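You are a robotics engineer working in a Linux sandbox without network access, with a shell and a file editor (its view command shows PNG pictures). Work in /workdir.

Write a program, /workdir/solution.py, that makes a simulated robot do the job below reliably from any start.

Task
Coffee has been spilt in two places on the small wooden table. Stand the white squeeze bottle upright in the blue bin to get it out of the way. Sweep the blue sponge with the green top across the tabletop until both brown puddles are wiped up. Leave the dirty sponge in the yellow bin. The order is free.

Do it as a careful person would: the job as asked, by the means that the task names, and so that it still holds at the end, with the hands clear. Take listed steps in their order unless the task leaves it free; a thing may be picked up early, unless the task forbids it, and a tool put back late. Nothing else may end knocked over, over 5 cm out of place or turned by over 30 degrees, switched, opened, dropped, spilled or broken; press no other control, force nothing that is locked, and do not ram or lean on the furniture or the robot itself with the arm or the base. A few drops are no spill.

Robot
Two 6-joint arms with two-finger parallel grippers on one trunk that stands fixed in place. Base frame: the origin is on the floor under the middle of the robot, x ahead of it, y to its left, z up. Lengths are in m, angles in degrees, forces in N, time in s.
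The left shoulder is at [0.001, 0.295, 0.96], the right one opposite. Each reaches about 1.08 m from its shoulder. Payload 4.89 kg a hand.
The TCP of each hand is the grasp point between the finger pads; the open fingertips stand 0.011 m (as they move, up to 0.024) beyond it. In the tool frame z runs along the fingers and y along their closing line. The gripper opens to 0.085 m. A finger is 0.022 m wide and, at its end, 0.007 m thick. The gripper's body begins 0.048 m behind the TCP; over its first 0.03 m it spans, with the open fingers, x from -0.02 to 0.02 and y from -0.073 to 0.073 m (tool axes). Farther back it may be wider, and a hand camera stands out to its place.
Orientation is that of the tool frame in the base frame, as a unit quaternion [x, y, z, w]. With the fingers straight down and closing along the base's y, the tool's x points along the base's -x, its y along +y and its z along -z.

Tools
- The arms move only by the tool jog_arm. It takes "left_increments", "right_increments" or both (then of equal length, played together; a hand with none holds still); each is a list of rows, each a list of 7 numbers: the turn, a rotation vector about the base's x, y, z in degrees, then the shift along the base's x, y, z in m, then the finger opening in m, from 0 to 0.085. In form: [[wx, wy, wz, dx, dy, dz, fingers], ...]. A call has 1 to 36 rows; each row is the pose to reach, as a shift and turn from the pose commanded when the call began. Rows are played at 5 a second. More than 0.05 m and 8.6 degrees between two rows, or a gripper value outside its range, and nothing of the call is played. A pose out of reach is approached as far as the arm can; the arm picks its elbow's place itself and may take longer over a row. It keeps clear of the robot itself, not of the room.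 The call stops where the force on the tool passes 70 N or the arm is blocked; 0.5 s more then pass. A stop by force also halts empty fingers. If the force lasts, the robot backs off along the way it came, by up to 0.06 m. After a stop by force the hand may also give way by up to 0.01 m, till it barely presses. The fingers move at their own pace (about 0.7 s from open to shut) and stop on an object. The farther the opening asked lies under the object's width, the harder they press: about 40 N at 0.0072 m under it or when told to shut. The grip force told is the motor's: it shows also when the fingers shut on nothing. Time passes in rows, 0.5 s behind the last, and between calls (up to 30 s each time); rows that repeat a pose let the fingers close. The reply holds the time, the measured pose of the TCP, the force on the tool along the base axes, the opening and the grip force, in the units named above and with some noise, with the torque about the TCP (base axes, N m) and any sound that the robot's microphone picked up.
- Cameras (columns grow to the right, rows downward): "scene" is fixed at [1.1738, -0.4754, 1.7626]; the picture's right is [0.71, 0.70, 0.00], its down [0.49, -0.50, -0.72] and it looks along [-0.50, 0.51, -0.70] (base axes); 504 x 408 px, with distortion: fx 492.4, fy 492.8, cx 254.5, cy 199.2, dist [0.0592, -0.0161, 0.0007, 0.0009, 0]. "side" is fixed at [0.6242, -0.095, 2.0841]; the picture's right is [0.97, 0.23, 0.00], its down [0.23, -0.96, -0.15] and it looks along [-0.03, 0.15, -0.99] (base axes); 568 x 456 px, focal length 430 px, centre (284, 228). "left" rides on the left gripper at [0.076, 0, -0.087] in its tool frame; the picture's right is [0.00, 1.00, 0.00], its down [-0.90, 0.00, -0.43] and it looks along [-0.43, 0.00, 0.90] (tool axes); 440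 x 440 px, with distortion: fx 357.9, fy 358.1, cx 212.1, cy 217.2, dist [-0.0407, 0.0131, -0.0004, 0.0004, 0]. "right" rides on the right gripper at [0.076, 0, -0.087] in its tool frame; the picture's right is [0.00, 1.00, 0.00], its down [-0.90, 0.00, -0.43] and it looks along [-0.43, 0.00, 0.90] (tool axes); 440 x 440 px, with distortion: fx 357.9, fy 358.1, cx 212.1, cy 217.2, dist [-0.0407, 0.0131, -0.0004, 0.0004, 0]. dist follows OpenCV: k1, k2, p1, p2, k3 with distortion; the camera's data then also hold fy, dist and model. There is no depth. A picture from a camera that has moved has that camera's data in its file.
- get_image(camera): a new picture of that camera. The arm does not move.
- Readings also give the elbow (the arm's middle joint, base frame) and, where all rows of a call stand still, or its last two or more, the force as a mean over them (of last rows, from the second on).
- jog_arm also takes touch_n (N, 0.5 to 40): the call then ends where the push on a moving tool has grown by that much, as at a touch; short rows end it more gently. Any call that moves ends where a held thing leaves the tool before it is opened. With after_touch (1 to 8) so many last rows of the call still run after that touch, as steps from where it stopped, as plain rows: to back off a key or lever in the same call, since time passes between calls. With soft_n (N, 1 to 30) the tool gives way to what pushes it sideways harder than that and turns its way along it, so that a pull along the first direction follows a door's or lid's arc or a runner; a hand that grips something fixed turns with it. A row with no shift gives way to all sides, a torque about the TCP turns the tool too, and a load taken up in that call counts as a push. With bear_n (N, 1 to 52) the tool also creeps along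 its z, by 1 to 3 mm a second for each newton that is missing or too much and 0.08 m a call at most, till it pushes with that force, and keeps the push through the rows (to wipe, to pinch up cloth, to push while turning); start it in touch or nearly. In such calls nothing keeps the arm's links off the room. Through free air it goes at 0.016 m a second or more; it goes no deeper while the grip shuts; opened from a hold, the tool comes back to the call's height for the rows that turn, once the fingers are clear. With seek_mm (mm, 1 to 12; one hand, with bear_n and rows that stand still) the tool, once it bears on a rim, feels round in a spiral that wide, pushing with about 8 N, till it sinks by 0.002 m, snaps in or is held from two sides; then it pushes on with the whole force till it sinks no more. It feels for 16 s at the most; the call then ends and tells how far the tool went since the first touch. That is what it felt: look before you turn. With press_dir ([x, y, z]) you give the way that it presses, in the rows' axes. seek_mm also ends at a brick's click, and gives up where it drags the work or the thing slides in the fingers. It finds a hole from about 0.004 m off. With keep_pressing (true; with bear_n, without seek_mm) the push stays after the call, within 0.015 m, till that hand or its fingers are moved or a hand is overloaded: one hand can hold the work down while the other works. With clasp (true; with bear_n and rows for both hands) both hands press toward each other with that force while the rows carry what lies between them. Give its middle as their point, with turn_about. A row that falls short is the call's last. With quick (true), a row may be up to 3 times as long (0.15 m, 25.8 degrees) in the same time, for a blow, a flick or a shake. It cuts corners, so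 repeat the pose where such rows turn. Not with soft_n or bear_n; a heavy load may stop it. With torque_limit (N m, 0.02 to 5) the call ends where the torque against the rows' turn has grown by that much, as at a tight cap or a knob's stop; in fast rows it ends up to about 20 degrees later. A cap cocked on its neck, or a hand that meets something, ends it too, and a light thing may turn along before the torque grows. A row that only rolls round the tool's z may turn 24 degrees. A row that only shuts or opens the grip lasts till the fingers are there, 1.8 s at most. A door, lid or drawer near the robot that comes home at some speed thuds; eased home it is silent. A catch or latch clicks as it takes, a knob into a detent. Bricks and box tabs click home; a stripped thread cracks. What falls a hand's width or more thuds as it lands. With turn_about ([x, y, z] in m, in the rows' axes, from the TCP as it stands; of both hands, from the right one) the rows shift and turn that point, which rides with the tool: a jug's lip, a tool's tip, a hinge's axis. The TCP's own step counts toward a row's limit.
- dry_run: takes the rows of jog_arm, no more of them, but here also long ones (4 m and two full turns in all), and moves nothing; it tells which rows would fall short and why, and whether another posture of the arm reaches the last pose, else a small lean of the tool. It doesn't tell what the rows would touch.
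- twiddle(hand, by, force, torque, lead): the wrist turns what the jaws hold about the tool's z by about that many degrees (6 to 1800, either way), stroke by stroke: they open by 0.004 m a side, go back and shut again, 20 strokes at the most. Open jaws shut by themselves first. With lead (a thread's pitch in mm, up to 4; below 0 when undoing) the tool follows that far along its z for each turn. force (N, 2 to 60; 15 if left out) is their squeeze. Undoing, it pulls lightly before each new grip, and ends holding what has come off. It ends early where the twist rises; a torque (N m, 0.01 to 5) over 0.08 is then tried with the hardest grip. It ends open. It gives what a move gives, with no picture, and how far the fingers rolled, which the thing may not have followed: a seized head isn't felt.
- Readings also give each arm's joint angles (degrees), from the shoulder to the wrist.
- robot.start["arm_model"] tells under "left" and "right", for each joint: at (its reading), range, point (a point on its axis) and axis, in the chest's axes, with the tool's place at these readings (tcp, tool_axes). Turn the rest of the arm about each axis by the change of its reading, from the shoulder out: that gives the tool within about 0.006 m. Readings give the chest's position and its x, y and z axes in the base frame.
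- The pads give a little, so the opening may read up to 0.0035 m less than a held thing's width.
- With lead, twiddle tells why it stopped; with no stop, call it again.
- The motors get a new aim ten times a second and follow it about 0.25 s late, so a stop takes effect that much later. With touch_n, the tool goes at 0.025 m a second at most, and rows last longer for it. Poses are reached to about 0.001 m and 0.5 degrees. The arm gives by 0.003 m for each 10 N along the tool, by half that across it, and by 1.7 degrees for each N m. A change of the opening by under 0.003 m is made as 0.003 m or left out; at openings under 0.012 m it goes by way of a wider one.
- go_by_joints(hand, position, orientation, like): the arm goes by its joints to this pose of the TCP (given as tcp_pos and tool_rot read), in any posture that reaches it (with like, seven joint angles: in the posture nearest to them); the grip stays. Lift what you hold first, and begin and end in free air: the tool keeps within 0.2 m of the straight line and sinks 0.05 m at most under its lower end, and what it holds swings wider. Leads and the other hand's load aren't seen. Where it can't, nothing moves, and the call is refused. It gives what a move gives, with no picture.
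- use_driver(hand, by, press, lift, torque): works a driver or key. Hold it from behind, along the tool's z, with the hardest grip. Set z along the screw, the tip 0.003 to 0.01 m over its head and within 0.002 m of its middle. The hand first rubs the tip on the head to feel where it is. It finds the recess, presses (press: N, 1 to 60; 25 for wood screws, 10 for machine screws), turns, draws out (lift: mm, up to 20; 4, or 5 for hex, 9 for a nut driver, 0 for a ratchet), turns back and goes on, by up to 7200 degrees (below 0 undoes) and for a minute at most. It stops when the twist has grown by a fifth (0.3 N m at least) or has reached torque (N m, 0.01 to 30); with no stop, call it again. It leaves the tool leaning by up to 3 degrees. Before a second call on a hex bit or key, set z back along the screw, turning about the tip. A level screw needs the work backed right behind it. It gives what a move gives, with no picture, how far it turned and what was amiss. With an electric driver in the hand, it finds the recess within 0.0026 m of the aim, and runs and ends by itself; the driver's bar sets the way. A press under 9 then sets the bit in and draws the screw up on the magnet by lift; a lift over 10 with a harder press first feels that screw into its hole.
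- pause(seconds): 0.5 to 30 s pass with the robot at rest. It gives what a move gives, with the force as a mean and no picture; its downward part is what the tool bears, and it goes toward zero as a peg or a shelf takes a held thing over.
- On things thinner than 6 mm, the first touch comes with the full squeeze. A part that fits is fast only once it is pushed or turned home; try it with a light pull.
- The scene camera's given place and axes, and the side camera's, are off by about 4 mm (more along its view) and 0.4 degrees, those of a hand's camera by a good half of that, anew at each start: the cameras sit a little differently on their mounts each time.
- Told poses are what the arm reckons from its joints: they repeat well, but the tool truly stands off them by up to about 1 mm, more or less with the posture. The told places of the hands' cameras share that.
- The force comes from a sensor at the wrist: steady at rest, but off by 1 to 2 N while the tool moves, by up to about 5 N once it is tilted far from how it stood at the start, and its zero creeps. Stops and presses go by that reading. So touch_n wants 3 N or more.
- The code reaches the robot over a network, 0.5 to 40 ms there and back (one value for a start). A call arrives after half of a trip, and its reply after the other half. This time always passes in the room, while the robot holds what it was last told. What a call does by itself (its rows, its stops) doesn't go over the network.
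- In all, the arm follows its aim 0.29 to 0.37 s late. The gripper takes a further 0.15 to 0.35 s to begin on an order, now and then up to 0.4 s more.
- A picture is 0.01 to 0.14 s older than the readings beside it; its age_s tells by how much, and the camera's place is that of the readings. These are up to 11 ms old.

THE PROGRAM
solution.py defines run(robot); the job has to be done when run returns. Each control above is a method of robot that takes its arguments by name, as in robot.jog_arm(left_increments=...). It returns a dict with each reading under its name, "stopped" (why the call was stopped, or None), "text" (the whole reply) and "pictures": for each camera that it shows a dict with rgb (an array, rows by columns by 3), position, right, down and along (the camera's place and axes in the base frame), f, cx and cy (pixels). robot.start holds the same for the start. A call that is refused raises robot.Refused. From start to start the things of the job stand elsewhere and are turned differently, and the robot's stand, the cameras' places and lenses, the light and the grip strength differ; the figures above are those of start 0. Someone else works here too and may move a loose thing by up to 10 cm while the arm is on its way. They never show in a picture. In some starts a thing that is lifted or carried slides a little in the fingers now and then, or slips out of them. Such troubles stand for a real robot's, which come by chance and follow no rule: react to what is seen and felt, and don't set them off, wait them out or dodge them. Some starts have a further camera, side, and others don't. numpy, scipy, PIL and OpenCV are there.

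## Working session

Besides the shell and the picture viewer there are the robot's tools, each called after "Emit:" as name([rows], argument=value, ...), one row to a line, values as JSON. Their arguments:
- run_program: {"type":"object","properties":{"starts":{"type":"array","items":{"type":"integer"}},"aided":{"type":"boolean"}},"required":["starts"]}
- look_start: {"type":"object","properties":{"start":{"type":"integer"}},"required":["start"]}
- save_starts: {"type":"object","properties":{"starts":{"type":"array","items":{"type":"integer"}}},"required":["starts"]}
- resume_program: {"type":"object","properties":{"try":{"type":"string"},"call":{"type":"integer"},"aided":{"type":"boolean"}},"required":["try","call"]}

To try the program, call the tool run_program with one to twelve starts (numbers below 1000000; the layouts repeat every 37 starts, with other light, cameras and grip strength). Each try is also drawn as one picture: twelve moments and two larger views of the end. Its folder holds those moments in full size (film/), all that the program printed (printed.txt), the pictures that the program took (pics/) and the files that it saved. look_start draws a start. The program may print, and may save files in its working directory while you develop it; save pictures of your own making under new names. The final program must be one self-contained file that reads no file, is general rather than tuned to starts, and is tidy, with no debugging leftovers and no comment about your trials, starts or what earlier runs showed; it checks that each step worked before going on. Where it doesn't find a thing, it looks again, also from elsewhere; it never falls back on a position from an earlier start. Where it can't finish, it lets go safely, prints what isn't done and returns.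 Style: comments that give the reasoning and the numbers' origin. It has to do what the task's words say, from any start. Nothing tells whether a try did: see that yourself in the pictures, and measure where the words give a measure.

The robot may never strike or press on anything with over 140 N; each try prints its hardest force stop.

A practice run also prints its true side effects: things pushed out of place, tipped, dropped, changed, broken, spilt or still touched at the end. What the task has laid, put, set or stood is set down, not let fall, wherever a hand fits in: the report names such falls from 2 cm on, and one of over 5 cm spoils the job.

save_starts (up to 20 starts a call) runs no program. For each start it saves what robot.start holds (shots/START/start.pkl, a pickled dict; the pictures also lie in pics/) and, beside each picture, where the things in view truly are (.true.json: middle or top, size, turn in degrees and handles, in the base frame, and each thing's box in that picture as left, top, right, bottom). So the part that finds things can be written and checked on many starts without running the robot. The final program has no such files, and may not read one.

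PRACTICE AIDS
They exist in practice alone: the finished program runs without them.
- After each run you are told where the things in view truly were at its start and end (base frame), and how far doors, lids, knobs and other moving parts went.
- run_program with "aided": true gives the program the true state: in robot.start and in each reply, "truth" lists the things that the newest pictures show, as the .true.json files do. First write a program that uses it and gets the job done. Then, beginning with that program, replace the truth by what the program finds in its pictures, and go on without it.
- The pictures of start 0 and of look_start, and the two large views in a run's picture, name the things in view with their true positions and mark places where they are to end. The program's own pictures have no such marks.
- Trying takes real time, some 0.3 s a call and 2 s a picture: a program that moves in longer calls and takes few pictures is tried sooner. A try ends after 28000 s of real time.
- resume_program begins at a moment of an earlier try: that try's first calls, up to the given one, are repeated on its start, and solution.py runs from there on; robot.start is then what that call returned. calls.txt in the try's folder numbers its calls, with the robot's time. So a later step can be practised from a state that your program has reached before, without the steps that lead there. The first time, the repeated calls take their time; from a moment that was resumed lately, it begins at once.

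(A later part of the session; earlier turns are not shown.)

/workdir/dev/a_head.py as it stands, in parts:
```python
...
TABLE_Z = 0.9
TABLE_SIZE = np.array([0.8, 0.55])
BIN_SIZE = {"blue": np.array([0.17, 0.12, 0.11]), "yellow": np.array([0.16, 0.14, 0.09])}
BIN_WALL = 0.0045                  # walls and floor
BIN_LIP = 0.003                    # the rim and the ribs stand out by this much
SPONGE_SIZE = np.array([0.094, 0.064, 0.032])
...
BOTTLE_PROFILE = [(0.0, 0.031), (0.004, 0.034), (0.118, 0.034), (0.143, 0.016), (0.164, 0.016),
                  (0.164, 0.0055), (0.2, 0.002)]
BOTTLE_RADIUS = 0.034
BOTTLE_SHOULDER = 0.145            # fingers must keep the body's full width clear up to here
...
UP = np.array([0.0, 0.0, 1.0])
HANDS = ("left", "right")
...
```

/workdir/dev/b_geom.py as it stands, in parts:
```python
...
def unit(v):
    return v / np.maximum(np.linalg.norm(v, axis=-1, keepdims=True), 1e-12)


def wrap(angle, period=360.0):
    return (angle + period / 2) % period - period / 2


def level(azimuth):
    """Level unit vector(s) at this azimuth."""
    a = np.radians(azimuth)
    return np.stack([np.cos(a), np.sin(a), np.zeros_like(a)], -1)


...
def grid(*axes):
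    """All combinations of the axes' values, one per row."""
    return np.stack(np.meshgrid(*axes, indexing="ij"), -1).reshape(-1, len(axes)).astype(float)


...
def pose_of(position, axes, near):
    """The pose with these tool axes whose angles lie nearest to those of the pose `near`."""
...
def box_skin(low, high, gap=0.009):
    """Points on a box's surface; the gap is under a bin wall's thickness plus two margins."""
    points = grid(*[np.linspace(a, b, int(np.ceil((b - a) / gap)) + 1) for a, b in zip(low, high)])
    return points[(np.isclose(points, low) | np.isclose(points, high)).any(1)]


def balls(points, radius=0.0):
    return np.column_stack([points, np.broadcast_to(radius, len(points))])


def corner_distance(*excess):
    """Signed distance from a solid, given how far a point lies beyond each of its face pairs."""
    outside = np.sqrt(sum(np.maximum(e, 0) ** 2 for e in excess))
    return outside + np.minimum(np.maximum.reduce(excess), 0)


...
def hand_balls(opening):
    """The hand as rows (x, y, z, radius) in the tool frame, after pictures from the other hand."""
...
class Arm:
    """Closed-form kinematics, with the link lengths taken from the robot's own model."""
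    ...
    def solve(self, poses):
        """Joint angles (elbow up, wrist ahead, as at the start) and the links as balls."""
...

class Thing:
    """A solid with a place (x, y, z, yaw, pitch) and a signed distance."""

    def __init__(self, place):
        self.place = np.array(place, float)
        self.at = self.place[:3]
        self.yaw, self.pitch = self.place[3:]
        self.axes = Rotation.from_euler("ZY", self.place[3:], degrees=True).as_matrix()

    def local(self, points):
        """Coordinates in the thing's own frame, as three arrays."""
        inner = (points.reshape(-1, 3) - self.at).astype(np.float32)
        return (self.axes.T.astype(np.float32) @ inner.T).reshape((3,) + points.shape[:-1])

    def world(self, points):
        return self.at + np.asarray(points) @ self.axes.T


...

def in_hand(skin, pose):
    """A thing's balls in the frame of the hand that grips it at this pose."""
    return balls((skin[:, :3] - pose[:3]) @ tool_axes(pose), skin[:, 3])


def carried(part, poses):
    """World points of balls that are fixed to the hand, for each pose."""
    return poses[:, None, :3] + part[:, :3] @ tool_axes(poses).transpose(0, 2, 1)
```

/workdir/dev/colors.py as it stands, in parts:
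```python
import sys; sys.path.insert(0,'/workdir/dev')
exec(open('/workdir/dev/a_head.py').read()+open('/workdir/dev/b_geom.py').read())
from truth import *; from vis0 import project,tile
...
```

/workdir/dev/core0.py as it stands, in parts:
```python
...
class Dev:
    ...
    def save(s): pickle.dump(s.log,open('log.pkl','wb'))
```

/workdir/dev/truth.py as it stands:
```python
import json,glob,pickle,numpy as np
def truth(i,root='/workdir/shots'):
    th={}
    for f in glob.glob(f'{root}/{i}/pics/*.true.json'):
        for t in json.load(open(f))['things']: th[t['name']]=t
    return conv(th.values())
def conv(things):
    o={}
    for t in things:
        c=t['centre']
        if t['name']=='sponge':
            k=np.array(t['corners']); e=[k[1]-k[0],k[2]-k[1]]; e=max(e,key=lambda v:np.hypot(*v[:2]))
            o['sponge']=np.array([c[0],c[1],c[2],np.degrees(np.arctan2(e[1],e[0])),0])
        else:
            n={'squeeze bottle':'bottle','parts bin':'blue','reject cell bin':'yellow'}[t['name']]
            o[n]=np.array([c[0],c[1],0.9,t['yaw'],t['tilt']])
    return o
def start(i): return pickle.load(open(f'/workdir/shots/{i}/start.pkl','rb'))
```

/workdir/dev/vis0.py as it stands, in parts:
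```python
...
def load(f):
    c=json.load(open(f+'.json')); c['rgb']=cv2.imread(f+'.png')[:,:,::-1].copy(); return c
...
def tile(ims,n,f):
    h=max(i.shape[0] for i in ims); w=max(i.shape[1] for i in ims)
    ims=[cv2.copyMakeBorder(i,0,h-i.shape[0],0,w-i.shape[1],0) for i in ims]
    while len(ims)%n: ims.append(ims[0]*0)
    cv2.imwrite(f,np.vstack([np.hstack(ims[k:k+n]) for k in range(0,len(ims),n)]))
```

View /workdir/dev/v.png

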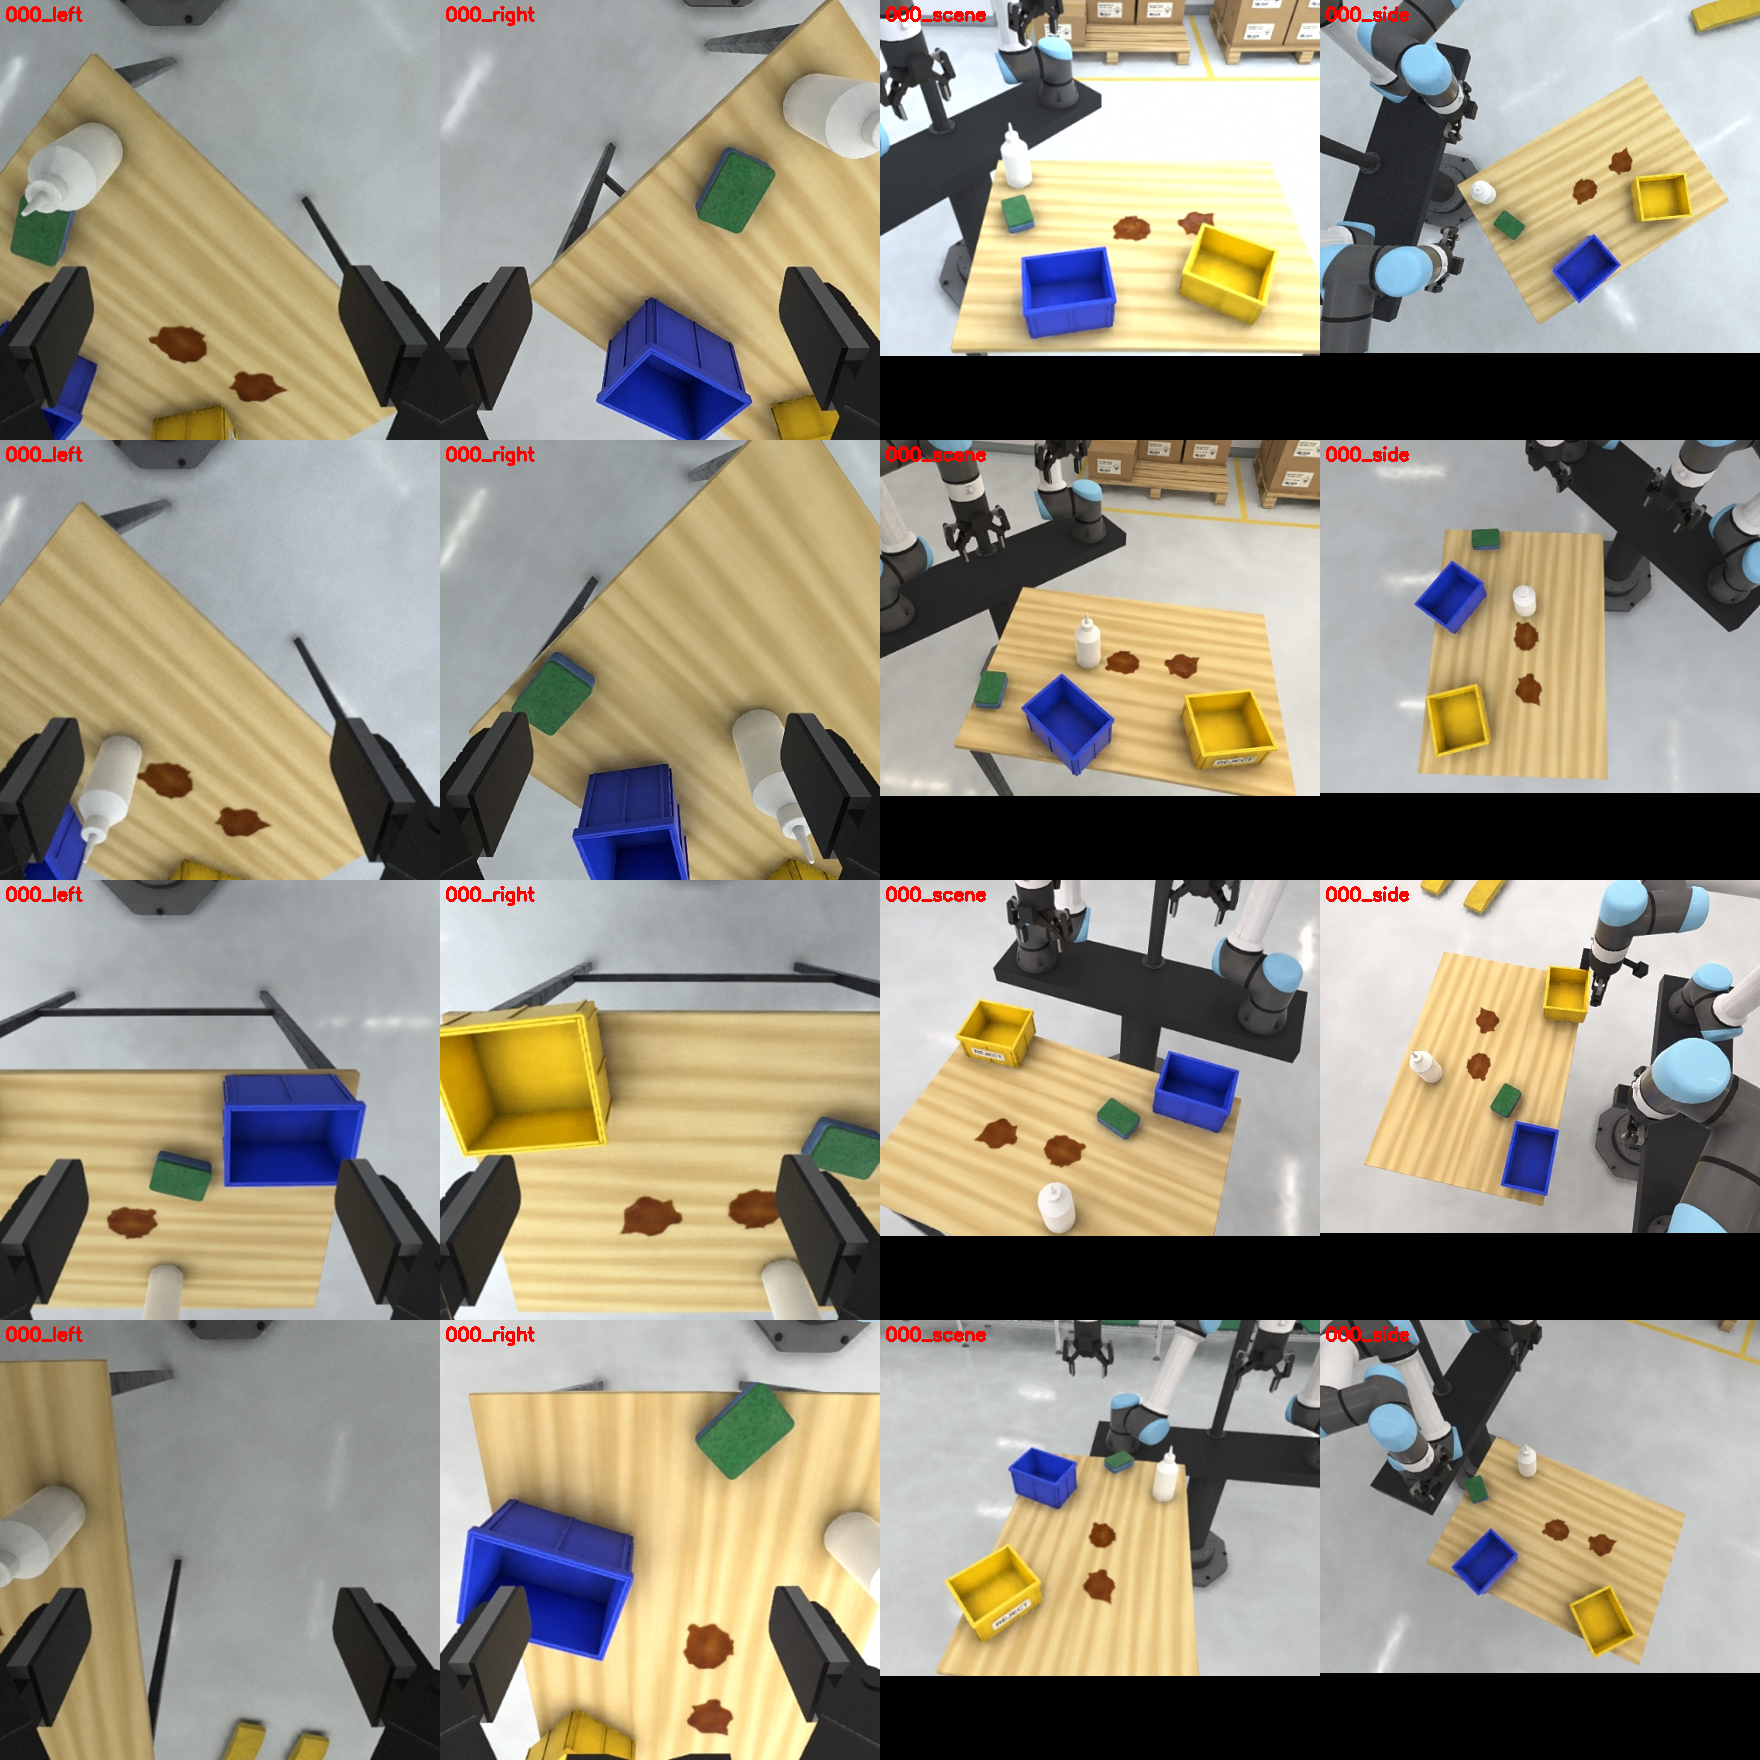

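```bash
cd /workdir/dev && python3 - <<'EOF'
import re
h=open('a_head.py').read()
h=h.replace("TABLE_SIZE = np.array([0.8, 0.55])","TABLE_SIZE = np.array([0.8, 0.56])")
open('a_head.py','w').write(h)
g=open('b_geom.py').read()
i=g.index('class Thing:'); j=g.index('def in_hand')
new='''def slab(size, heights, chamfer=0.0):
    """Corners of an upright box, with its four upright edges cut off by the chamfer."""
    signs = grid([-1, 1], [-1, 1])
    plan = np.unique([s * (size[:2] / 2 - cut) for s in signs for cut in np.eye(2) * chamfer], axis=0)
    return np.array([[x, y, z] for x, y in plan for z in heights])


def rings(profile):
    """Points round the z axis at each (height, radius)."""
    return np.concatenate([r * level(np.arange(0, 360, 15.0)) + z * UP for z, r in profile])


def thing_axes(places):
    return Rotation.from_euler("ZY", places[..., 3:], degrees=True).as_matrix()


class Thing:
    """A solid at a place (x, y, z, yaw, pitch); `outline` lists the corners of its convex parts."""

    def __init__(self, place):
        self.place = np.array(place, float)
        self.at = self.place[:3]
        self.yaw, self.pitch = self.place[3:]
        self.axes = thing_axes(self.place)

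    def local(self, points):
        """Coordinates in the thing's own frame, as three arrays."""
        inner = (points.reshape(-1, 3) - self.at).astype(np.float32)
        return (self.axes.T.astype(np.float32) @ inner.T).reshape((3,) + points.shape[:-1])

    def world(self, points):
        return self.at + np.asarray(points) @ self.axes.T

    def corners(self):
        return self.world(np.concatenate(self.outline))

    def room(self, points):
        """How far points lie inside the table's edge or a bin's walls, seen from above."""
        x, y, _ = self.local(points)
        return np.minimum(self.inner[0] - np.abs(x), self.inner[1] - np.abs(y))

    @staticmethod
    def rest_height(pitch):
        return TABLE_Z


class Table(Thing):
    """Placed by the middle of its top."""
    outline = [slab(TABLE_SIZE, [0, -0.02])]
    inner = TABLE_SIZE / 2
    stances = grid(np.arange(0, 180, 15), [0])         # the yaws and pitches to search through


class Bin(Thing):
    """Placed by the middle of its foot, x along its length."""
    stances = Table.stances

    def distance(self, points):
        x, y, z = self.local(points)
        length, width, height = self.size.tolist()
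        x, y = np.abs(x) - length / 2, np.abs(y) - width / 2
        hollow = np.minimum(-np.maximum(x, y) - BIN_WALL, z - BIN_WALL)
        block = corner_distance(x - BIN_LIP, y - BIN_LIP, z - height)
        return np.where(hollow > 0, np.hypot(hollow, np.maximum(z - height, 0)), block)


class BlueBin(Bin):
    size = BLUE_SIZE
    outline = [slab(size + 2 * BIN_LIP, [0, size[2]])]
    inner = size[:2] / 2 - BIN_WALL


class YellowBin(Bin):
    size = YELLOW_SIZE
    outline = [slab(size + 2 * BIN_LIP, [0, size[2]])]
    inner = size[:2] / 2 - BIN_WALL


class Sponge(Thing):
    """Placed by its middle, x along its length."""
    outline = [slab(SPONGE_SIZE, SPONGE_SIZE[2] * np.array([-0.5, 0.5]), 0.005)]
    stances = Table.stances

    def distance(self, points):
        return corner_distance(*[np.abs(c) - s / 2
                                 for c, s in zip(self.local(points), SPONGE_SIZE.tolist())])

    def skin(self):
        return balls(self.world(box_skin(-SPONGE_SIZE / 2, SPONGE_SIZE / 2, 0.011)))

    @staticmethod
    def rest_height(pitch):
        return TABLE_Z + SPONGE_SIZE[2] / 2


class Bottle(Thing):
    """Placed by the middle of its foot, z toward the nozzle; a pitch of 90 is lying."""
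    outline = [rings(BOTTLE_PROFILE[a:b]) for a, b in ((0, 4), (3, 5), (5, 7))]
    stances = np.vstack([[0, 0], grid(np.arange(0, 360, 20), [40, 90])])

    def distance(self, points):
        x, y, z = self.local(points)
        r = np.hypot(x, y)
        return np.minimum.reduce([corner_distance(r - radius, z - top, -z) for radius, top in
                                  ((BOTTLE_RADIUS, BOTTLE_SHOULDER), (0.016, 0.164), (0.005, 0.2))])

    def skin(self):
        foot = rings([(0, BOTTLE_RADIUS), (0, 0.022), (0, 0.01), (0.012, BOTTLE_RADIUS)])
        core = np.outer(np.arange(0.034, 0.12, 0.01), UP)
        return np.concatenate([balls(self.world(foot)), balls(self.world(core), BOTTLE_RADIUS)])

    @staticmethod
    def rest_height(pitch):
        return TABLE_Z + BOTTLE_RADIUS * np.abs(np.sin(np.radians(pitch)))


KINDS = {"table": Table, "blue": BlueBin, "yellow": YellowBin, "bottle": Bottle, "sponge": Sponge}


'''
g=g[:i]+new+g[j:]
open('b_geom.py','w').write(g)
h=open('a_head.py').read()
h=h.replace('BIN_SIZE = {"blue": np.array([0.17, 0.12, 0.11]), "yellow": np.array([0.16, 0.14, 0.09])}','BLUE_SIZE = np.array([0.17, 0.12, 0.11])\nYELLOW_SIZE = np.array([0.16, 0.14, 0.09])')
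open('a_head.py','w').write(h)
EOF
cat > c_view.py <<'EOF'


# ------------------------------------------------------------------------------------- pictures

def chroma(rgb):
    """Log ratios red/green and green/blue: they hardly change with brightness or shade."""
    logs = np.log(rgb + 6)                             # the 6 tames the grain in dark pixels
    return logs[..., :2] - logs[..., 1:]


def colour_cast(picture):
    """A camera's tint, read off the grey floor, which is the least yellow of the bright areas."""
    rgb = cv2.blur(picture["rgb"].astype(np.float32), (3, 3))
    tints = chroma(rgb)[(rgb.min(2) > 80) & (rgb.max(2) < 250)]
    tints = tints[(np.abs(tints) < 0.17).all(1)]
    return np.median(tints, 0) if len(tints) > 5000 else np.zeros(2)


class View:
    """One undistorted picture, with its pixels sorted by colour."""

    def __init__(self, picture, cast):
        self.position = np.array(picture["position"])
        self.axes = np.array([picture[k] for k in ("right", "down", "along")])
        self.focal = np.array([picture["f"], picture.get("fy", picture["f"])])
        self.centre = np.array([picture["cx"], picture["cy"]])
        lens = np.vstack([np.column_stack([np.diag(self.focal), self.centre]), [0, 0, 1]])
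        rgb = cv2.undistort(picture["rgb"], lens, np.array(picture.get("dist", [0.0] * 5)))
        rgb = cv2.GaussianBlur(rgb.astype(np.float32), (0, 0), 0.7)
        self.shape = rgb.shape[:2]
        # Typical (red, yellow): white (0, 0), wood (0.1, 0.38), coffee (0.7, 0.9), yellow bin
        # (0.2, 2), blue bin (-0.2, -1.2), sponge (-0.6, 0.4) on top and (-0.25, -0.27) below.
        # The limits lie between these.  Overexposed wood pales, so there a trace of yellow counts.
        red, yellow = np.moveaxis(chroma(rgb) - cast, -1, 0)
        warm = yellow > np.interp(rgb[..., 1], [225, 250], [0.2, 0.07])
        lit = rgb.max(2) > 30
        self.blue = lit & (yellow < -0.5)
        self.yellow = lit & (yellow > 0.72) & (red < 0.4)
        self.green = lit & (red < -0.15) & ~self.blue & ~self.yellow
        self.brown = lit & (red > 0.235) & (yellow > 0.4) & (yellow < 0.55 + 1.2 * red)
        self.wood = warm & (rgb.max(2) > 60) & (red > -0.05) & ~self.yellow & ~self.brown
        self.white = ~warm & (rgb.min(2) > 70) & (yellow > -0.15) & (np.abs(red) < 0.15)
        self.warm = warm

    def project(self, points):
        """Pixel places and depths of points."""
        inner = (points - self.position) @ self.axes.T
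        depth = inner[..., 2]
        return inner[..., :2] / np.maximum(depth, 0.005)[..., None] * self.focal + self.centre, depth

    def ground(self):
        """Where each pixel's ray meets the plane of the table top."""
        pixels = grid(np.arange(self.shape[0]), np.arange(self.shape[1]))[:, ::-1]
        rays = balls((pixels - self.centre) / self.focal, 1.0) @ self.axes
        length = (self.position[2] - TABLE_Z) / np.maximum(-rays[:, 2:], 1e-3)
        return (self.position + rays * length).reshape(self.shape + (3,))

    def discs(self, spheres):
        """The pixels that these balls cover."""
        mask = np.zeros(self.shape, np.uint8)
        pixels, depth = self.project(spheres[:, :3])
        for pixel, z, radius in zip(pixels.astype(int).tolist(), depth, spheres[:, 3]):
            if z > radius + 0.015:
                cv2.circle(mask, pixel, int(self.focal[0] * radius / z) + 1, 1, -1)
        return mask > 0

    def silhouettes(self, kind, places):
        """For each place of a thing: the window of the picture that it touches, and its mask."""
        axes = thing_axes(places).transpose(0, 2, 1)
        parts = [self.project(places[:, None, :3] + part @ axes)[0].clip(-3000, 3000)
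                 for part in kind.outline]
        every = np.concatenate(parts, 1)
        lows = every.min(1).clip(0, self.shape[::-1]).astype(int)
        highs = (every.max(1) + 2).clip(0, self.shape[::-1]).astype(int)
        parts = [(16 * (part - lows[:, None])).astype(np.int32) for part in parts]
        for i, ((left, top), (right, bottom)) in enumerate(zip(lows.tolist(), highs.tolist())):
            mask = np.zeros((bottom - top, right - left), np.uint8)
            for part in parts if mask.size else []:
                cv2.fillConvexPoly(mask, cv2.convexHull(part[i]), 1, shift=4)
            yield np.s_[top:bottom, left:right], mask

    def covered(self, thing):
        """The pixels that a thing covers."""
        whole = np.zeros(self.shape, bool)
        window, mask = next(self.silhouettes(type(thing), thing.place[None]))
        whole[window] = mask
        return whole

    def total(self, image, kind, places):
        """The sum of an image over the thing's silhouette, for each place."""
        return np.array([np.vdot(image[window], mask) if mask.size else 0.0
                         for window, mask in self.silhouettes(kind, places)])


def climb(score, kind, place, step):
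    """Pattern search over x, y and yaw (and pitch, unless upright), down to 0.4 mm."""
    tilted = [-1, 0, 1] if place[4] else [0]
    turns = [0] if kind is Bottle and not place[4] else [-1, 0, 1]
    moves = grid([-1, 0, 1], [-1, 0, 1], [0], turns, tilted)
    moves = moves[np.argsort(np.abs(moves).sum(1))][:19]       # staying put comes first
    degrees = 150 if kind is Table else 600                    # per m: moves the far corners alike
    while step > 0.0004:
        places = place + moves * step * [1, 1, 1, degrees, degrees]
        places[:, 2] += kind.rest_height(places[:, 4]) - kind.rest_height(place[4])
        scores = score(places)
        best = scores.argmax()
        place, step = places[best], step if best else step / 2
    return scores[best], place


def search(score, kind, spots):
    """The best place of a thing whose middle stands near one of the spots."""
    def standing(middles, stances):
        places = np.array([[*m[:2], 0, *s] for m in middles for s in stances])
        places[:, :3] -= thing_axes(places) @ np.concatenate(kind.outline).mean(0)
        places[:, 2] = kind.rest_height(places[:, 4])
        return places

    rough = score(standing(spots, kind.stances[:1]))
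    places = standing(spots[np.argsort(-rough)[:12]], kind.stances)
    seeds = np.vstack([places[np.argsort(-score(places))[:3]],
                       standing(spots[[rough.argmax()]], kind.stances[:1])])
    return max((climb(score, kind, seed, 0.014) for seed in seeds), key=lambda fit: fit[0])[1]
EOF
cat > t_vis.py <<'EOF'
import sys,time; sys.path.insert(0,'/workdir/dev')
exec(''.join(open('/workdir/dev/'+f).read() for f in('a_head.py','b_geom.py','c_view.py')))
from truth import *; from vis0 import tile
def robot_balls(s):
    out=[]
    for h in HANDS:
        a=Arm(s,h); p=pose_of(s[h+'_tcp_pos'],Rotation.from_quat(s[h+'_tool_rot']).as_matrix(),np.array([0,0,0,180,0,0.]))
        _,pts,r=a.solve(p[None]); H=hand_balls(.085)
        out+=[balls(pts[0],r+.012),balls(carried(H,p[None])[0],H[:,3]+.007),balls(a.base+np.outer([0,.06,.12,.18],UP)*1-[0,0,0],.085)]
    return np.concatenate(out)
def paint(v,m):
    im=np.zeros(v.shape+(3,),np.uint8)
    for k,c in (('wood',(120,170,200)),('white',(255,255,255)),('blue',(255,0,0)),('yellow',(0,255,255)),('green',(0,200,0)),('brown',(0,0,255))): im[getattr(v,k)]=c
    im[m]=im[m]//2+np.array([60,0,60],np.uint8)
    return im
ims=[]
for i in map(int,sys.argv[1:]):
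    s=start(i); B=robot_balls(s)
    for n in('left','right','scene','side'):
        p=s['pictures'][n]; c=colour_cast(p); v=View(p,c); print(i,n,c.round(3))
        ims.append(cv2.resize(paint(v,v.discs(B)),(440,int(440*v.shape[0]/v.shape[1])),interpolation=cv2.INTER_AREA))
tile(ims,4,'/workdir/dev/v.png')
EOF
python3 t_vis.py 0 17 25 28; python3 -c "
import pickle,numpy as np
s=pickle.load(open('/workdir/shots/0/start.pkl','rb')); print(np.round(s['arm_model']['left']['point'],3)); print(s['arm_model']['left']['range'])"
```

```text
0 left [-0.046  0.001]
0 right [-0.024 -0.006]
0 scene [-0.042 -0.043]
0 side [-0.046 -0.023]
17 left [-0.044 -0.028]
17 right [-0.04  -0.009]
17 scene [0.013 0.041]
17 side [-0.015 -0.011]
25 left [-0.03  -0.014]
25 right [-0.034 -0.013]
25 scene [ 0.003 -0.001]
25 side [0.018 0.014]
28 left [-0.021  0.014]
28 right [-0.006  0.007]
28 scene [-0.01   0.002]
28 side [-0.004  0.003]
[[ 0.06   0.42   0.   ]
 [ 0.001  0.295  0.   ]
 [ 0.001  0.295  0.   ]
 [-0.005  0.443  0.42 ]
 [ 0.331  0.284  0.546]
 [ 0.276  0.17   0.546]
 [ 0.367  0.127  0.446]]
[[-170.0, 170.0], [-95.0, 112.0], [0.0, 0.0], [2.0, 164.0], [-66.0, 273.0], [-170.0, 170.0], [-175.0, 175.0]]
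```

View /workdir/dev/v.png

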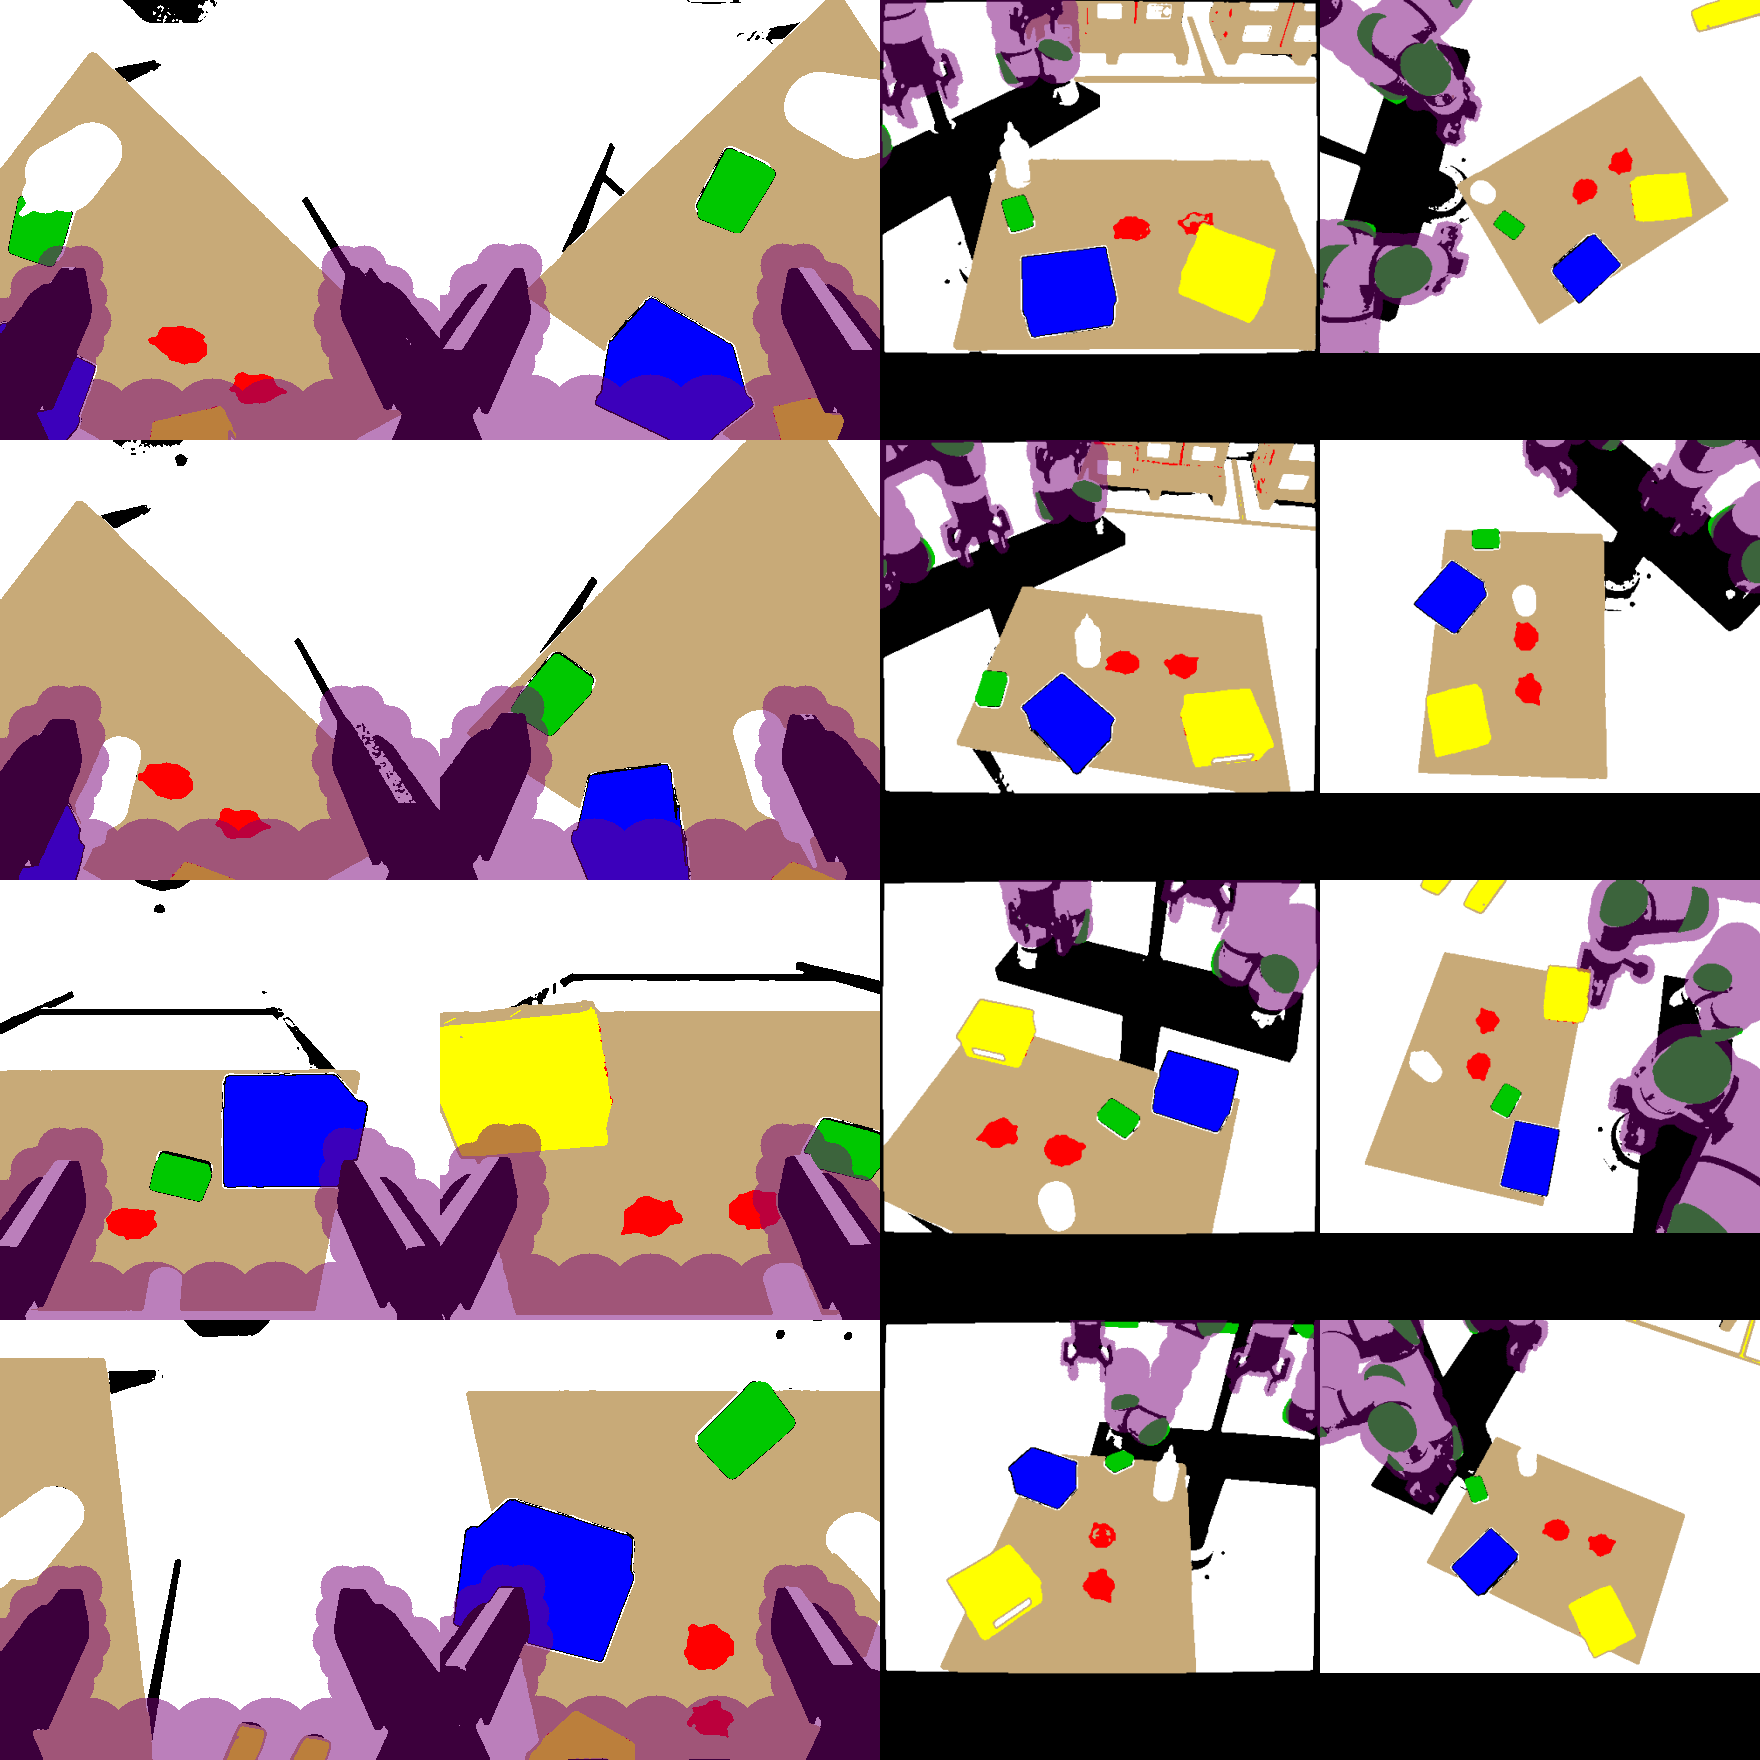

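```bash
cd /workdir/dev && python3 - <<'EOF'
s=open('c_view.py').read()
s=s.replace("""        self.brown = lit & (red > 0.235) & (yellow > 0.4) & (yellow < 0.55 + 1.2 * red)
        self.wood = warm & (rgb.max(2) > 60) & (red > -0.05) & ~self.yellow & ~self.brown
""","""        self.brown = lit & warm & (red > 0.235) & (yellow < 0.45 + 1.2 * red)
        self.wood = warm & (rgb.max(2) > 60) & (red > -0.05) & (yellow < 0.58) & ~self.brown
""").replace("        self.warm = warm\n","").replace("(yellow > 0.72) & (red < 0.4)","(yellow > 0.68) & (red < 0.4) & (yellow > 0.45 + 1.2 * red)")
open('c_view.py','w').write(s)
EOF
cat > t_fit.py <<'EOF'
import sys,time; sys.path.insert(0,'/workdir/dev')
exec(''.join(open('/workdir/dev/'+f).read() for f in('a_head.py','b_geom.py','c_view.py')))
from truth import *; from vis0 import tile
def robot_balls(s):
    out=[]
    for h in HANDS:
        a=Arm(s,h); p=pose_of(s[h+'_tcp_pos'],Rotation.from_quat(s[h+'_tool_rot']).as_matrix(),np.array([0,0,0,180,0,0.]))
        _,pts,r=a.solve(p[None]); H=hand_balls(.085)
        out+=[balls(pts[0],r+.015),balls(carried(H,p[None])[0],H[:,3]+.006),balls(a.base+np.outer([0,-.06,-.12],UP),.085)]
    return np.concatenate(out)
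def evid(v,name,table):
    if name=='table': e=(v.wood|v.brown)*1.-(v.white&~v.robot)
    elif name=='bottle': e=(v.white&~v.robot&(table.room(v.ground())>.012))*1.-v.wood
    else: e=getattr(v,{'sponge':'green'}.get(name,name))*1.*(~v.robot if name=='sponge' else 1)-v.wood
    return cv2.GaussianBlur(e.astype(np.float32),(0,0),1.2)
res={}; tabs=[]
for i in range(37):
    s=start(i); B=robot_balls(s); T=truth(i); V={}; t0=time.time()
    for n,p in s['pictures'].items():
        V[n]=v=View(p,colour_cast(p)); v.robot=v.discs(B)
    E={n:evid(v,'table',None) for n,v in V.items()}
    t1=time.time()
    tab=Table(search(lambda P:sum(V[n].total(E[n],Table,P) for n in V),Table,grid(np.arange(.3,1.1,.08),np.arange(-.6,.61,.08))))
    t2=time.time(); tabs.append(tab.place)
    spots=tab.world(grid(np.arange(-.42,.43,.03),np.arange(-.3,.31,.03),[0]))
    line=f'{i} table {tab.place[[0,1,3]].round(3)}'
    for name in('blue','yellow','bottle','sponge'):
        K=KINDS[name]; E={n:evid(v,name,tab) for n,v in V.items()}
        p=search(lambda P:V['scene'].total(E['scene'],K,P),K,spots)
        line+=f' {name} {np.round((p-T[name])[:2]*1000)} {wrap(p[3]-T[name][3],180) if name!="bottle" else p[4]:.0f}'
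        for n,v in V.items():
            uv,d=v.project(K(T[name]).corners()); ins=((uv>0)&(uv<v.shape[::-1])).all(1).mean()
            c=v.covered(K(T[name])); vis=(E[n][c]>.3).mean() if c.any() else 0
            if ins==1 and vis>.8:
                q=T[name].copy(); q[4]=0
                _,q=climb(lambda P:v.total(E[n],K,P),K,q,.004)
                r=unit((T[name][:3]-v.position)*[1,1,0])[:2]; e=(q-T[name])[:2]*1000
                res.setdefault((name,'hand' if n in HANDS else n),[]).append([e@r,e@[-r[1],r[0]],wrap(q[3]-T[name][3],180)])
    print(line,np.round([t1-t0,t2-t1,time.time()-t2],1),flush=True)
np.save('tabs.npy',tabs)
for k,v in sorted(res.items()): v=np.array(v); print(k,len(v),'mean',v.mean(0).round(1),'sd',v.std(0).round(1),'max',np.abs(v).max(0).round(1))
EOF
python3 t_fit.py
```

```text
0 table [ 0.778  0.071 44.888] blue [-5. -5.] -0 yellow [-2. -5.] -1 bottle [-13.  -1.] 0 sponge [-6. -5.] -1 [0.3 0.4 0.3]
1 table [ 0.745  0.105 44.803] blue [-7.  7.] -1 yellow [-3.  9.] -0 bottle [-9.  9.] 0 sponge [-13.   8.] -0 [0.3 0.4 0.3]
2 table [ 0.853  0.143 45.131] blue [ 7. -5.] -1 yellow [ 6. -2.] -0 bottle [ 5. -2.] 0 sponge [6. 2.] -2 [0.3 0.3 0.2]
3 table [ 0.815  0.108 45.197] blue [ 2. 10.] -1 yellow [ 6. 12.] 0 bottle [-0.  4.] 0 sponge [1. 1.] 1 [0.3 0.3 0.2]
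4 table [ 0.816  0.105 44.972] blue [-8.  5.] 1 yellow [-10.   5.] -1 bottle [-10.   3.] 0 sponge [-6.  2.] 1 [0.3 0.4 0.2]
5 table [ 0.814  0.106 44.953] blue [-5.  3.] -0 yellow [-5.  2.] 0 bottle [-8. -1.] -1 sponge [-4. -2.] -0 [0.2 0.3 0.3]
6 table [ 0.815  0.107 45.037] blue [2. 9.] -0 yellow [ 0. 10.] 4 bottle [3. 7.] 0 sponge [1. 6.] 3 [0.3 0.3 0.3]
7 table [ 0.816  0.109 45.262] blue [-4. 12.] -1 yellow [-1. 13.] -0 bottle [-8. 17.] 0 sponge [-4.  9.] -2 [0.3 0.4 0.3]
8 table [8.1500e-01 3.5000e-02 4.4934e+01] blue [ -6. -12.] -0 yellow [-4. -9.] -0 bottle [-4. -6.] 2 sponge [ -7. -15.] -10 [0.3 0.4 0.3]
9 table [ 0.779  0.144 45.225] blue [ 1. -1.] 0 yellow [ 1. -2.] -0 bottle [ 4. -2.] 0 sponge [ 5. -4.] 1 [0.3 0.4 0.3]
10 table [ 0.779  0.14  44.906] blue [-5.  1.] 1 yellow [-3. -7.] -3 bottle [-2. -2.] 0 sponge [-4. -2.] -2 [0.3 0.4 0.3]
11 table [ 0.85   0.14  45.197] blue [ 6. -3.] 1 yellow [5. 1.] 0 bottle [5. 1.] 0 sponge [ 6. -0.] -3 [0.3 0.4 0.3]
12 table [ 0.782  0.068 44.756] blue [  7. -18.] 2 yellow [  8. -14.] -1 bottle [  4. -15.] 0 sponge [  2. -18.] 5 [0.3 0.4 0.3]
13 table [ 0.814  0.107 45.169] blue [6. 4.] -1 yellow [7. 6.] 1 bottle [4. 5.] -1 sponge [5. 2.] 0 [0.3 0.4 0.3]
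14 table [ 0.817  0.175 45.066] blue [-8. -4.] 0 yellow [-4. -2.] 3 bottle [-7. -1.] 0 sponge [-3. -8.] -5 [0.3 0.3 0.3]
15 table [ 0.815  0.106 44.803] blue [ 3. -2.] -1 yellow [ 2. -4.] 0 bottle [1. 0.] 0 sponge [ 4. -5.] -2 [0.2 0.3 0.2]
16 table [ 0.78   0.144 45.413] blue [-1.  4.] -1 yellow [-1.  3.] -0 bottle [-0.  0.] 0 sponge [1. 3.] 2 [0.2 0.4 0.2]
17 table [ 0.779  0.071 45.028] blue [-4.  5.] -1 yellow [0. 8.] -0 bottle [-3.  5.] 0 sponge [-3.  1.] -0 [0.2 0.4 0.2]
18 table [ 0.779  0.071 44.831] blue [-4. -6.] -0 yellow [-1. -7.] 0 bottle [-4. -6.] 0 sponge [ -6. -10.] 6 [0.2 0.4 0.2]
19 table [ 0.815  0.108 45.3  ] blue [-2.  1.] 1 yellow [1. 3.] -0 bottle [ 16. -21.] 97 sponge [-2. -2.] -0 [0.2 0.3 0.2]
20 table [ 0.78   0.072 45.262] blue [-2.  1.] 0 yellow [-3.  3.] -0 bottle [-1.  1.] 0 sponge [-1.  3.] -2 [0.2 0.3 0.2]
21 table [ 0.85   0.143 45.225] blue [-1.  9.] -0 yellow [ 1. 10.] 0 bottle [-2. 10.] 0 sponge [6. 9.] -3 [0.2 0.3 0.2]
22 table [ 0.814  0.11  44.953] blue [-4. 13.] -0 yellow [-2. 15.] 1 bottle [  1. -18.] 92 sponge [-5.  9.] -0 [0.2 0.3 0.2]
23 table [ 0.744  0.108 45.   ] blue [-2. 12.] -1 yellow [-2.  8.] 3 bottle [10. -3.] 107 sponge [ 0. 11.] -1 [0.2 0.3 0.2]
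24 table [ 0.814  0.102 44.888] blue [ -2. -13.] -1 yellow [-1. -8.] -1 bottle [-7. -9.] 0 sponge [ -7. -12.] 5 [0.2 0.3 0.2]
25 table [ 7.5300e-01 -1.0000e-03  8.9869e+01] blue [-2. -3.] 0 yellow [ 0. -2.] -0 bottle [ 2. -4.] 0 sponge [ 2. -3.] 2 [0.3 0.2 0.3]
26 table [ 0.816  0.108 45.15 ] blue [1. 7.] -1 yellow [4. 7.] -0 bottle [4. 9.] -0 sponge [5. 7.] 0 [0.3 0.4 0.3]
27 table [ 0.816  0.106 45.103] blue [ 10. -11.] 1 yellow [13. -8.] 0 bottle [ 7. -6.] 0 sponge [ 9. -4.] 0 [0.3 0.4 0.3]
28 table [ 0.701 -0.453 -0.356] blue [ -9. -12.] -2 yellow [-3. -8.] -1 bottle [-3. -4.] 0 sponge [-11.  -4.] 1 [0.3 0.3 0.3]
29 table [ 0.814  0.104 44.803] blue [-5.  4.] 1 yellow [-5.  7.] 1 bottle [-6.  4.] 0 sponge [-8.  3.] -0 [0.3 0.5 0.3]
30 table [ 0.752 -0.105 90.197] blue [-14.  -1.] 2 yellow [-8. -5.] 3 bottle [-6. -2.] 0 sponge [-4.  1.] -1 [0.3 0.3 0.3]
31 table [ 0.781  0.14  45.094] blue [ 2. -5.] -0 yellow [ 2. -6.] -0 bottle [-0. -3.] 0 sponge [-0. -3.] -1 [0.3 0.4 0.3]
32 table [ 0.649 -0.453  0.   ] blue [  9. -11.] -1 yellow [ 6. -6.] -0 bottle [ 7. -7.] 0 sponge [-6. -5.] -65 [0.3 0.3 0.3]
33 table [7.4400e-01 3.4000e-02 4.4756e+01] blue [-2. -1.] 1 yellow [2. 0.] 0 bottle [-4. -0.] 0 sponge [-2. -3.] -3 [0.3 0.5 0.3]
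34 table [ 0.815  0.107 45.066] blue [-1. -0.] 0 yellow [-1.  1.] -1 bottle [ 22. -14.] 97 sponge [-1. -0.] 1 [0.3 0.4 0.3]
35 table [ 0.781  0.143 45.066] blue [-2. -8.] -1 yellow [-3. -4.] -1 bottle [-4. -2.] 0 sponge [-1.  1.] 7 [0.3 0.5 0.3]
36 table [ 0.745  0.109 44.738] blue [ -6. -16.] 1 yellow [ -4. -10.] -1 bottle [ -8. -13.] 0 sponge [-3. -8.] 3 [0.3 0.4 0.3]
('blue', 'hand') 13 mean [ 3.5 -1.   0.2] sd [3.9 2.1 0.9] max [11.8  4.6  2.4]
('blue', 'scene') 37 mean [ 6.1  1.7 -0. ] sd [5.4 5.1 0.8] max [17.3 14.1  1.8]
('blue', 'side') 37 mean [ 4.6  0.7 -0.1] sd [3.2 3.3 0.6] max [10.3  7.2  1.2]
('bottle', 'hand') 23 mean [ 1.5 -0.6  0. ] sd [2.9 1.8 0. ] max [7.8 3.7 0. ]
('bottle', 'scene') 12 mean [2.9 1.8 0. ] sd [3.5 4.4 0. ] max [8.2 9.  0. ]
('bottle', 'side') 27 mean [1.6 1.7 0. ] sd [3.  3.2 0. ] max [6.8 8.2 0. ]
('sponge', 'hand') 31 mean [ 0.1 -0.4  0.1] sd [2.8 1.7 0.9] max [8.2 3.9 2.4]
('sponge', 'scene') 17 mean [ 0.9  0.4 -0. ] sd [4.1 4.  2.2] max [11.6  8.7  6.3]
('sponge', 'side') 32 mean [ 1.5 -0.   0. ] sd [3.3 3.2 1.6] max [7.6 7.3 3.6]
('yellow', 'hand') 1 mean [ 4.6 -0.6  0.9] sd [0. 0. 0.] max [4.6 0.6 0.9]
('yellow', 'scene') 37 mean [4.5 1.1 0.2] sd [6.3 3.9 1.5] max [14.6 11.1  6. ]
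('yellow', 'side') 36 mean [ 1.2 -0.3 -0.2] sd [4.1 3.3 0.6] max [12.5  9.1  1.2]
```

```bash
cd /workdir/dev && cat > t_ov.py <<'EOF'
import sys,time; sys.path.insert(0,'/workdir/dev')
exec(''.join(open('/workdir/dev/'+f).read() for f in('a_head.py','b_geom.py','c_view.py')))
from truth import *; from vis0 import tile,load
ims=[]
for f,i,name in(('runs/008_start7/pics/004_left',7,'yellow'),('runs/008_start7/pics/009_right',7,'blue'),('shots/0/pics/000_right',0,'blue'),('shots/25/pics/000_left',25,'blue'),('shots/28/pics/000_right',28,'blue'),('shots/17/pics/000_scene',17,'blue')):
    p=load('/workdir/'+f); v=View(p,np.array([-.03,0])); K=KINDS[name]; T=truth(i)[name]
    E=cv2.GaussianBlur((getattr(v,name)*1.-v.wood).astype(np.float32),(0,0),1.2)
    _,q=climb(lambda P:v.total(E,K,P),K,T,.004); print(name,((q-T)*[1000,1000,1,1,1]).round(1))
    lens=np.vstack([np.column_stack([np.diag(v.focal),v.centre]),[0,0,1]])
    im=cv2.undistort(p['rgb'],lens,np.array(p.get('dist',[0.]*5)))[:,:,::-1]
    uv,_=v.project(K(q).corners()); lo=uv.min(0)-15; S=580/(uv.max(0)+15-lo).max()
    im=cv2.warpAffine(np.ascontiguousarray(im),np.array([[S,0,-S*lo[0]],[0,S,-S*lo[1]]]),(580,580),flags=cv2.INTER_CUBIC)
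    im=(255*(im/255)**.7).astype(np.uint8)
    cv2.polylines(im,[cv2.convexHull(((uv-lo)*S).astype(np.int32))],True,(0,0,255),1)
    for u in (uv-lo)*S: cv2.circle(im,u.astype(int).tolist(),3,(0,255,0),1)
    ims.append(im)
tile(ims,3,'/workdir/dev/v.png')
EOF
python3 t_ov.py
```

```text
yellow [-0.5  0.   0.  -0.3  0. ]
blue [ 2.  -1.   0.  -0.6  0. ]
blue [ 4.5 -1.   0.  -0.3  0. ]
blue [ 4.   1.5  0.  -1.5  0. ]
blue [ 0.  -2.5  0.   1.2  0. ]
blue [-3.5  5.   0.  -1.2  0. ]
```

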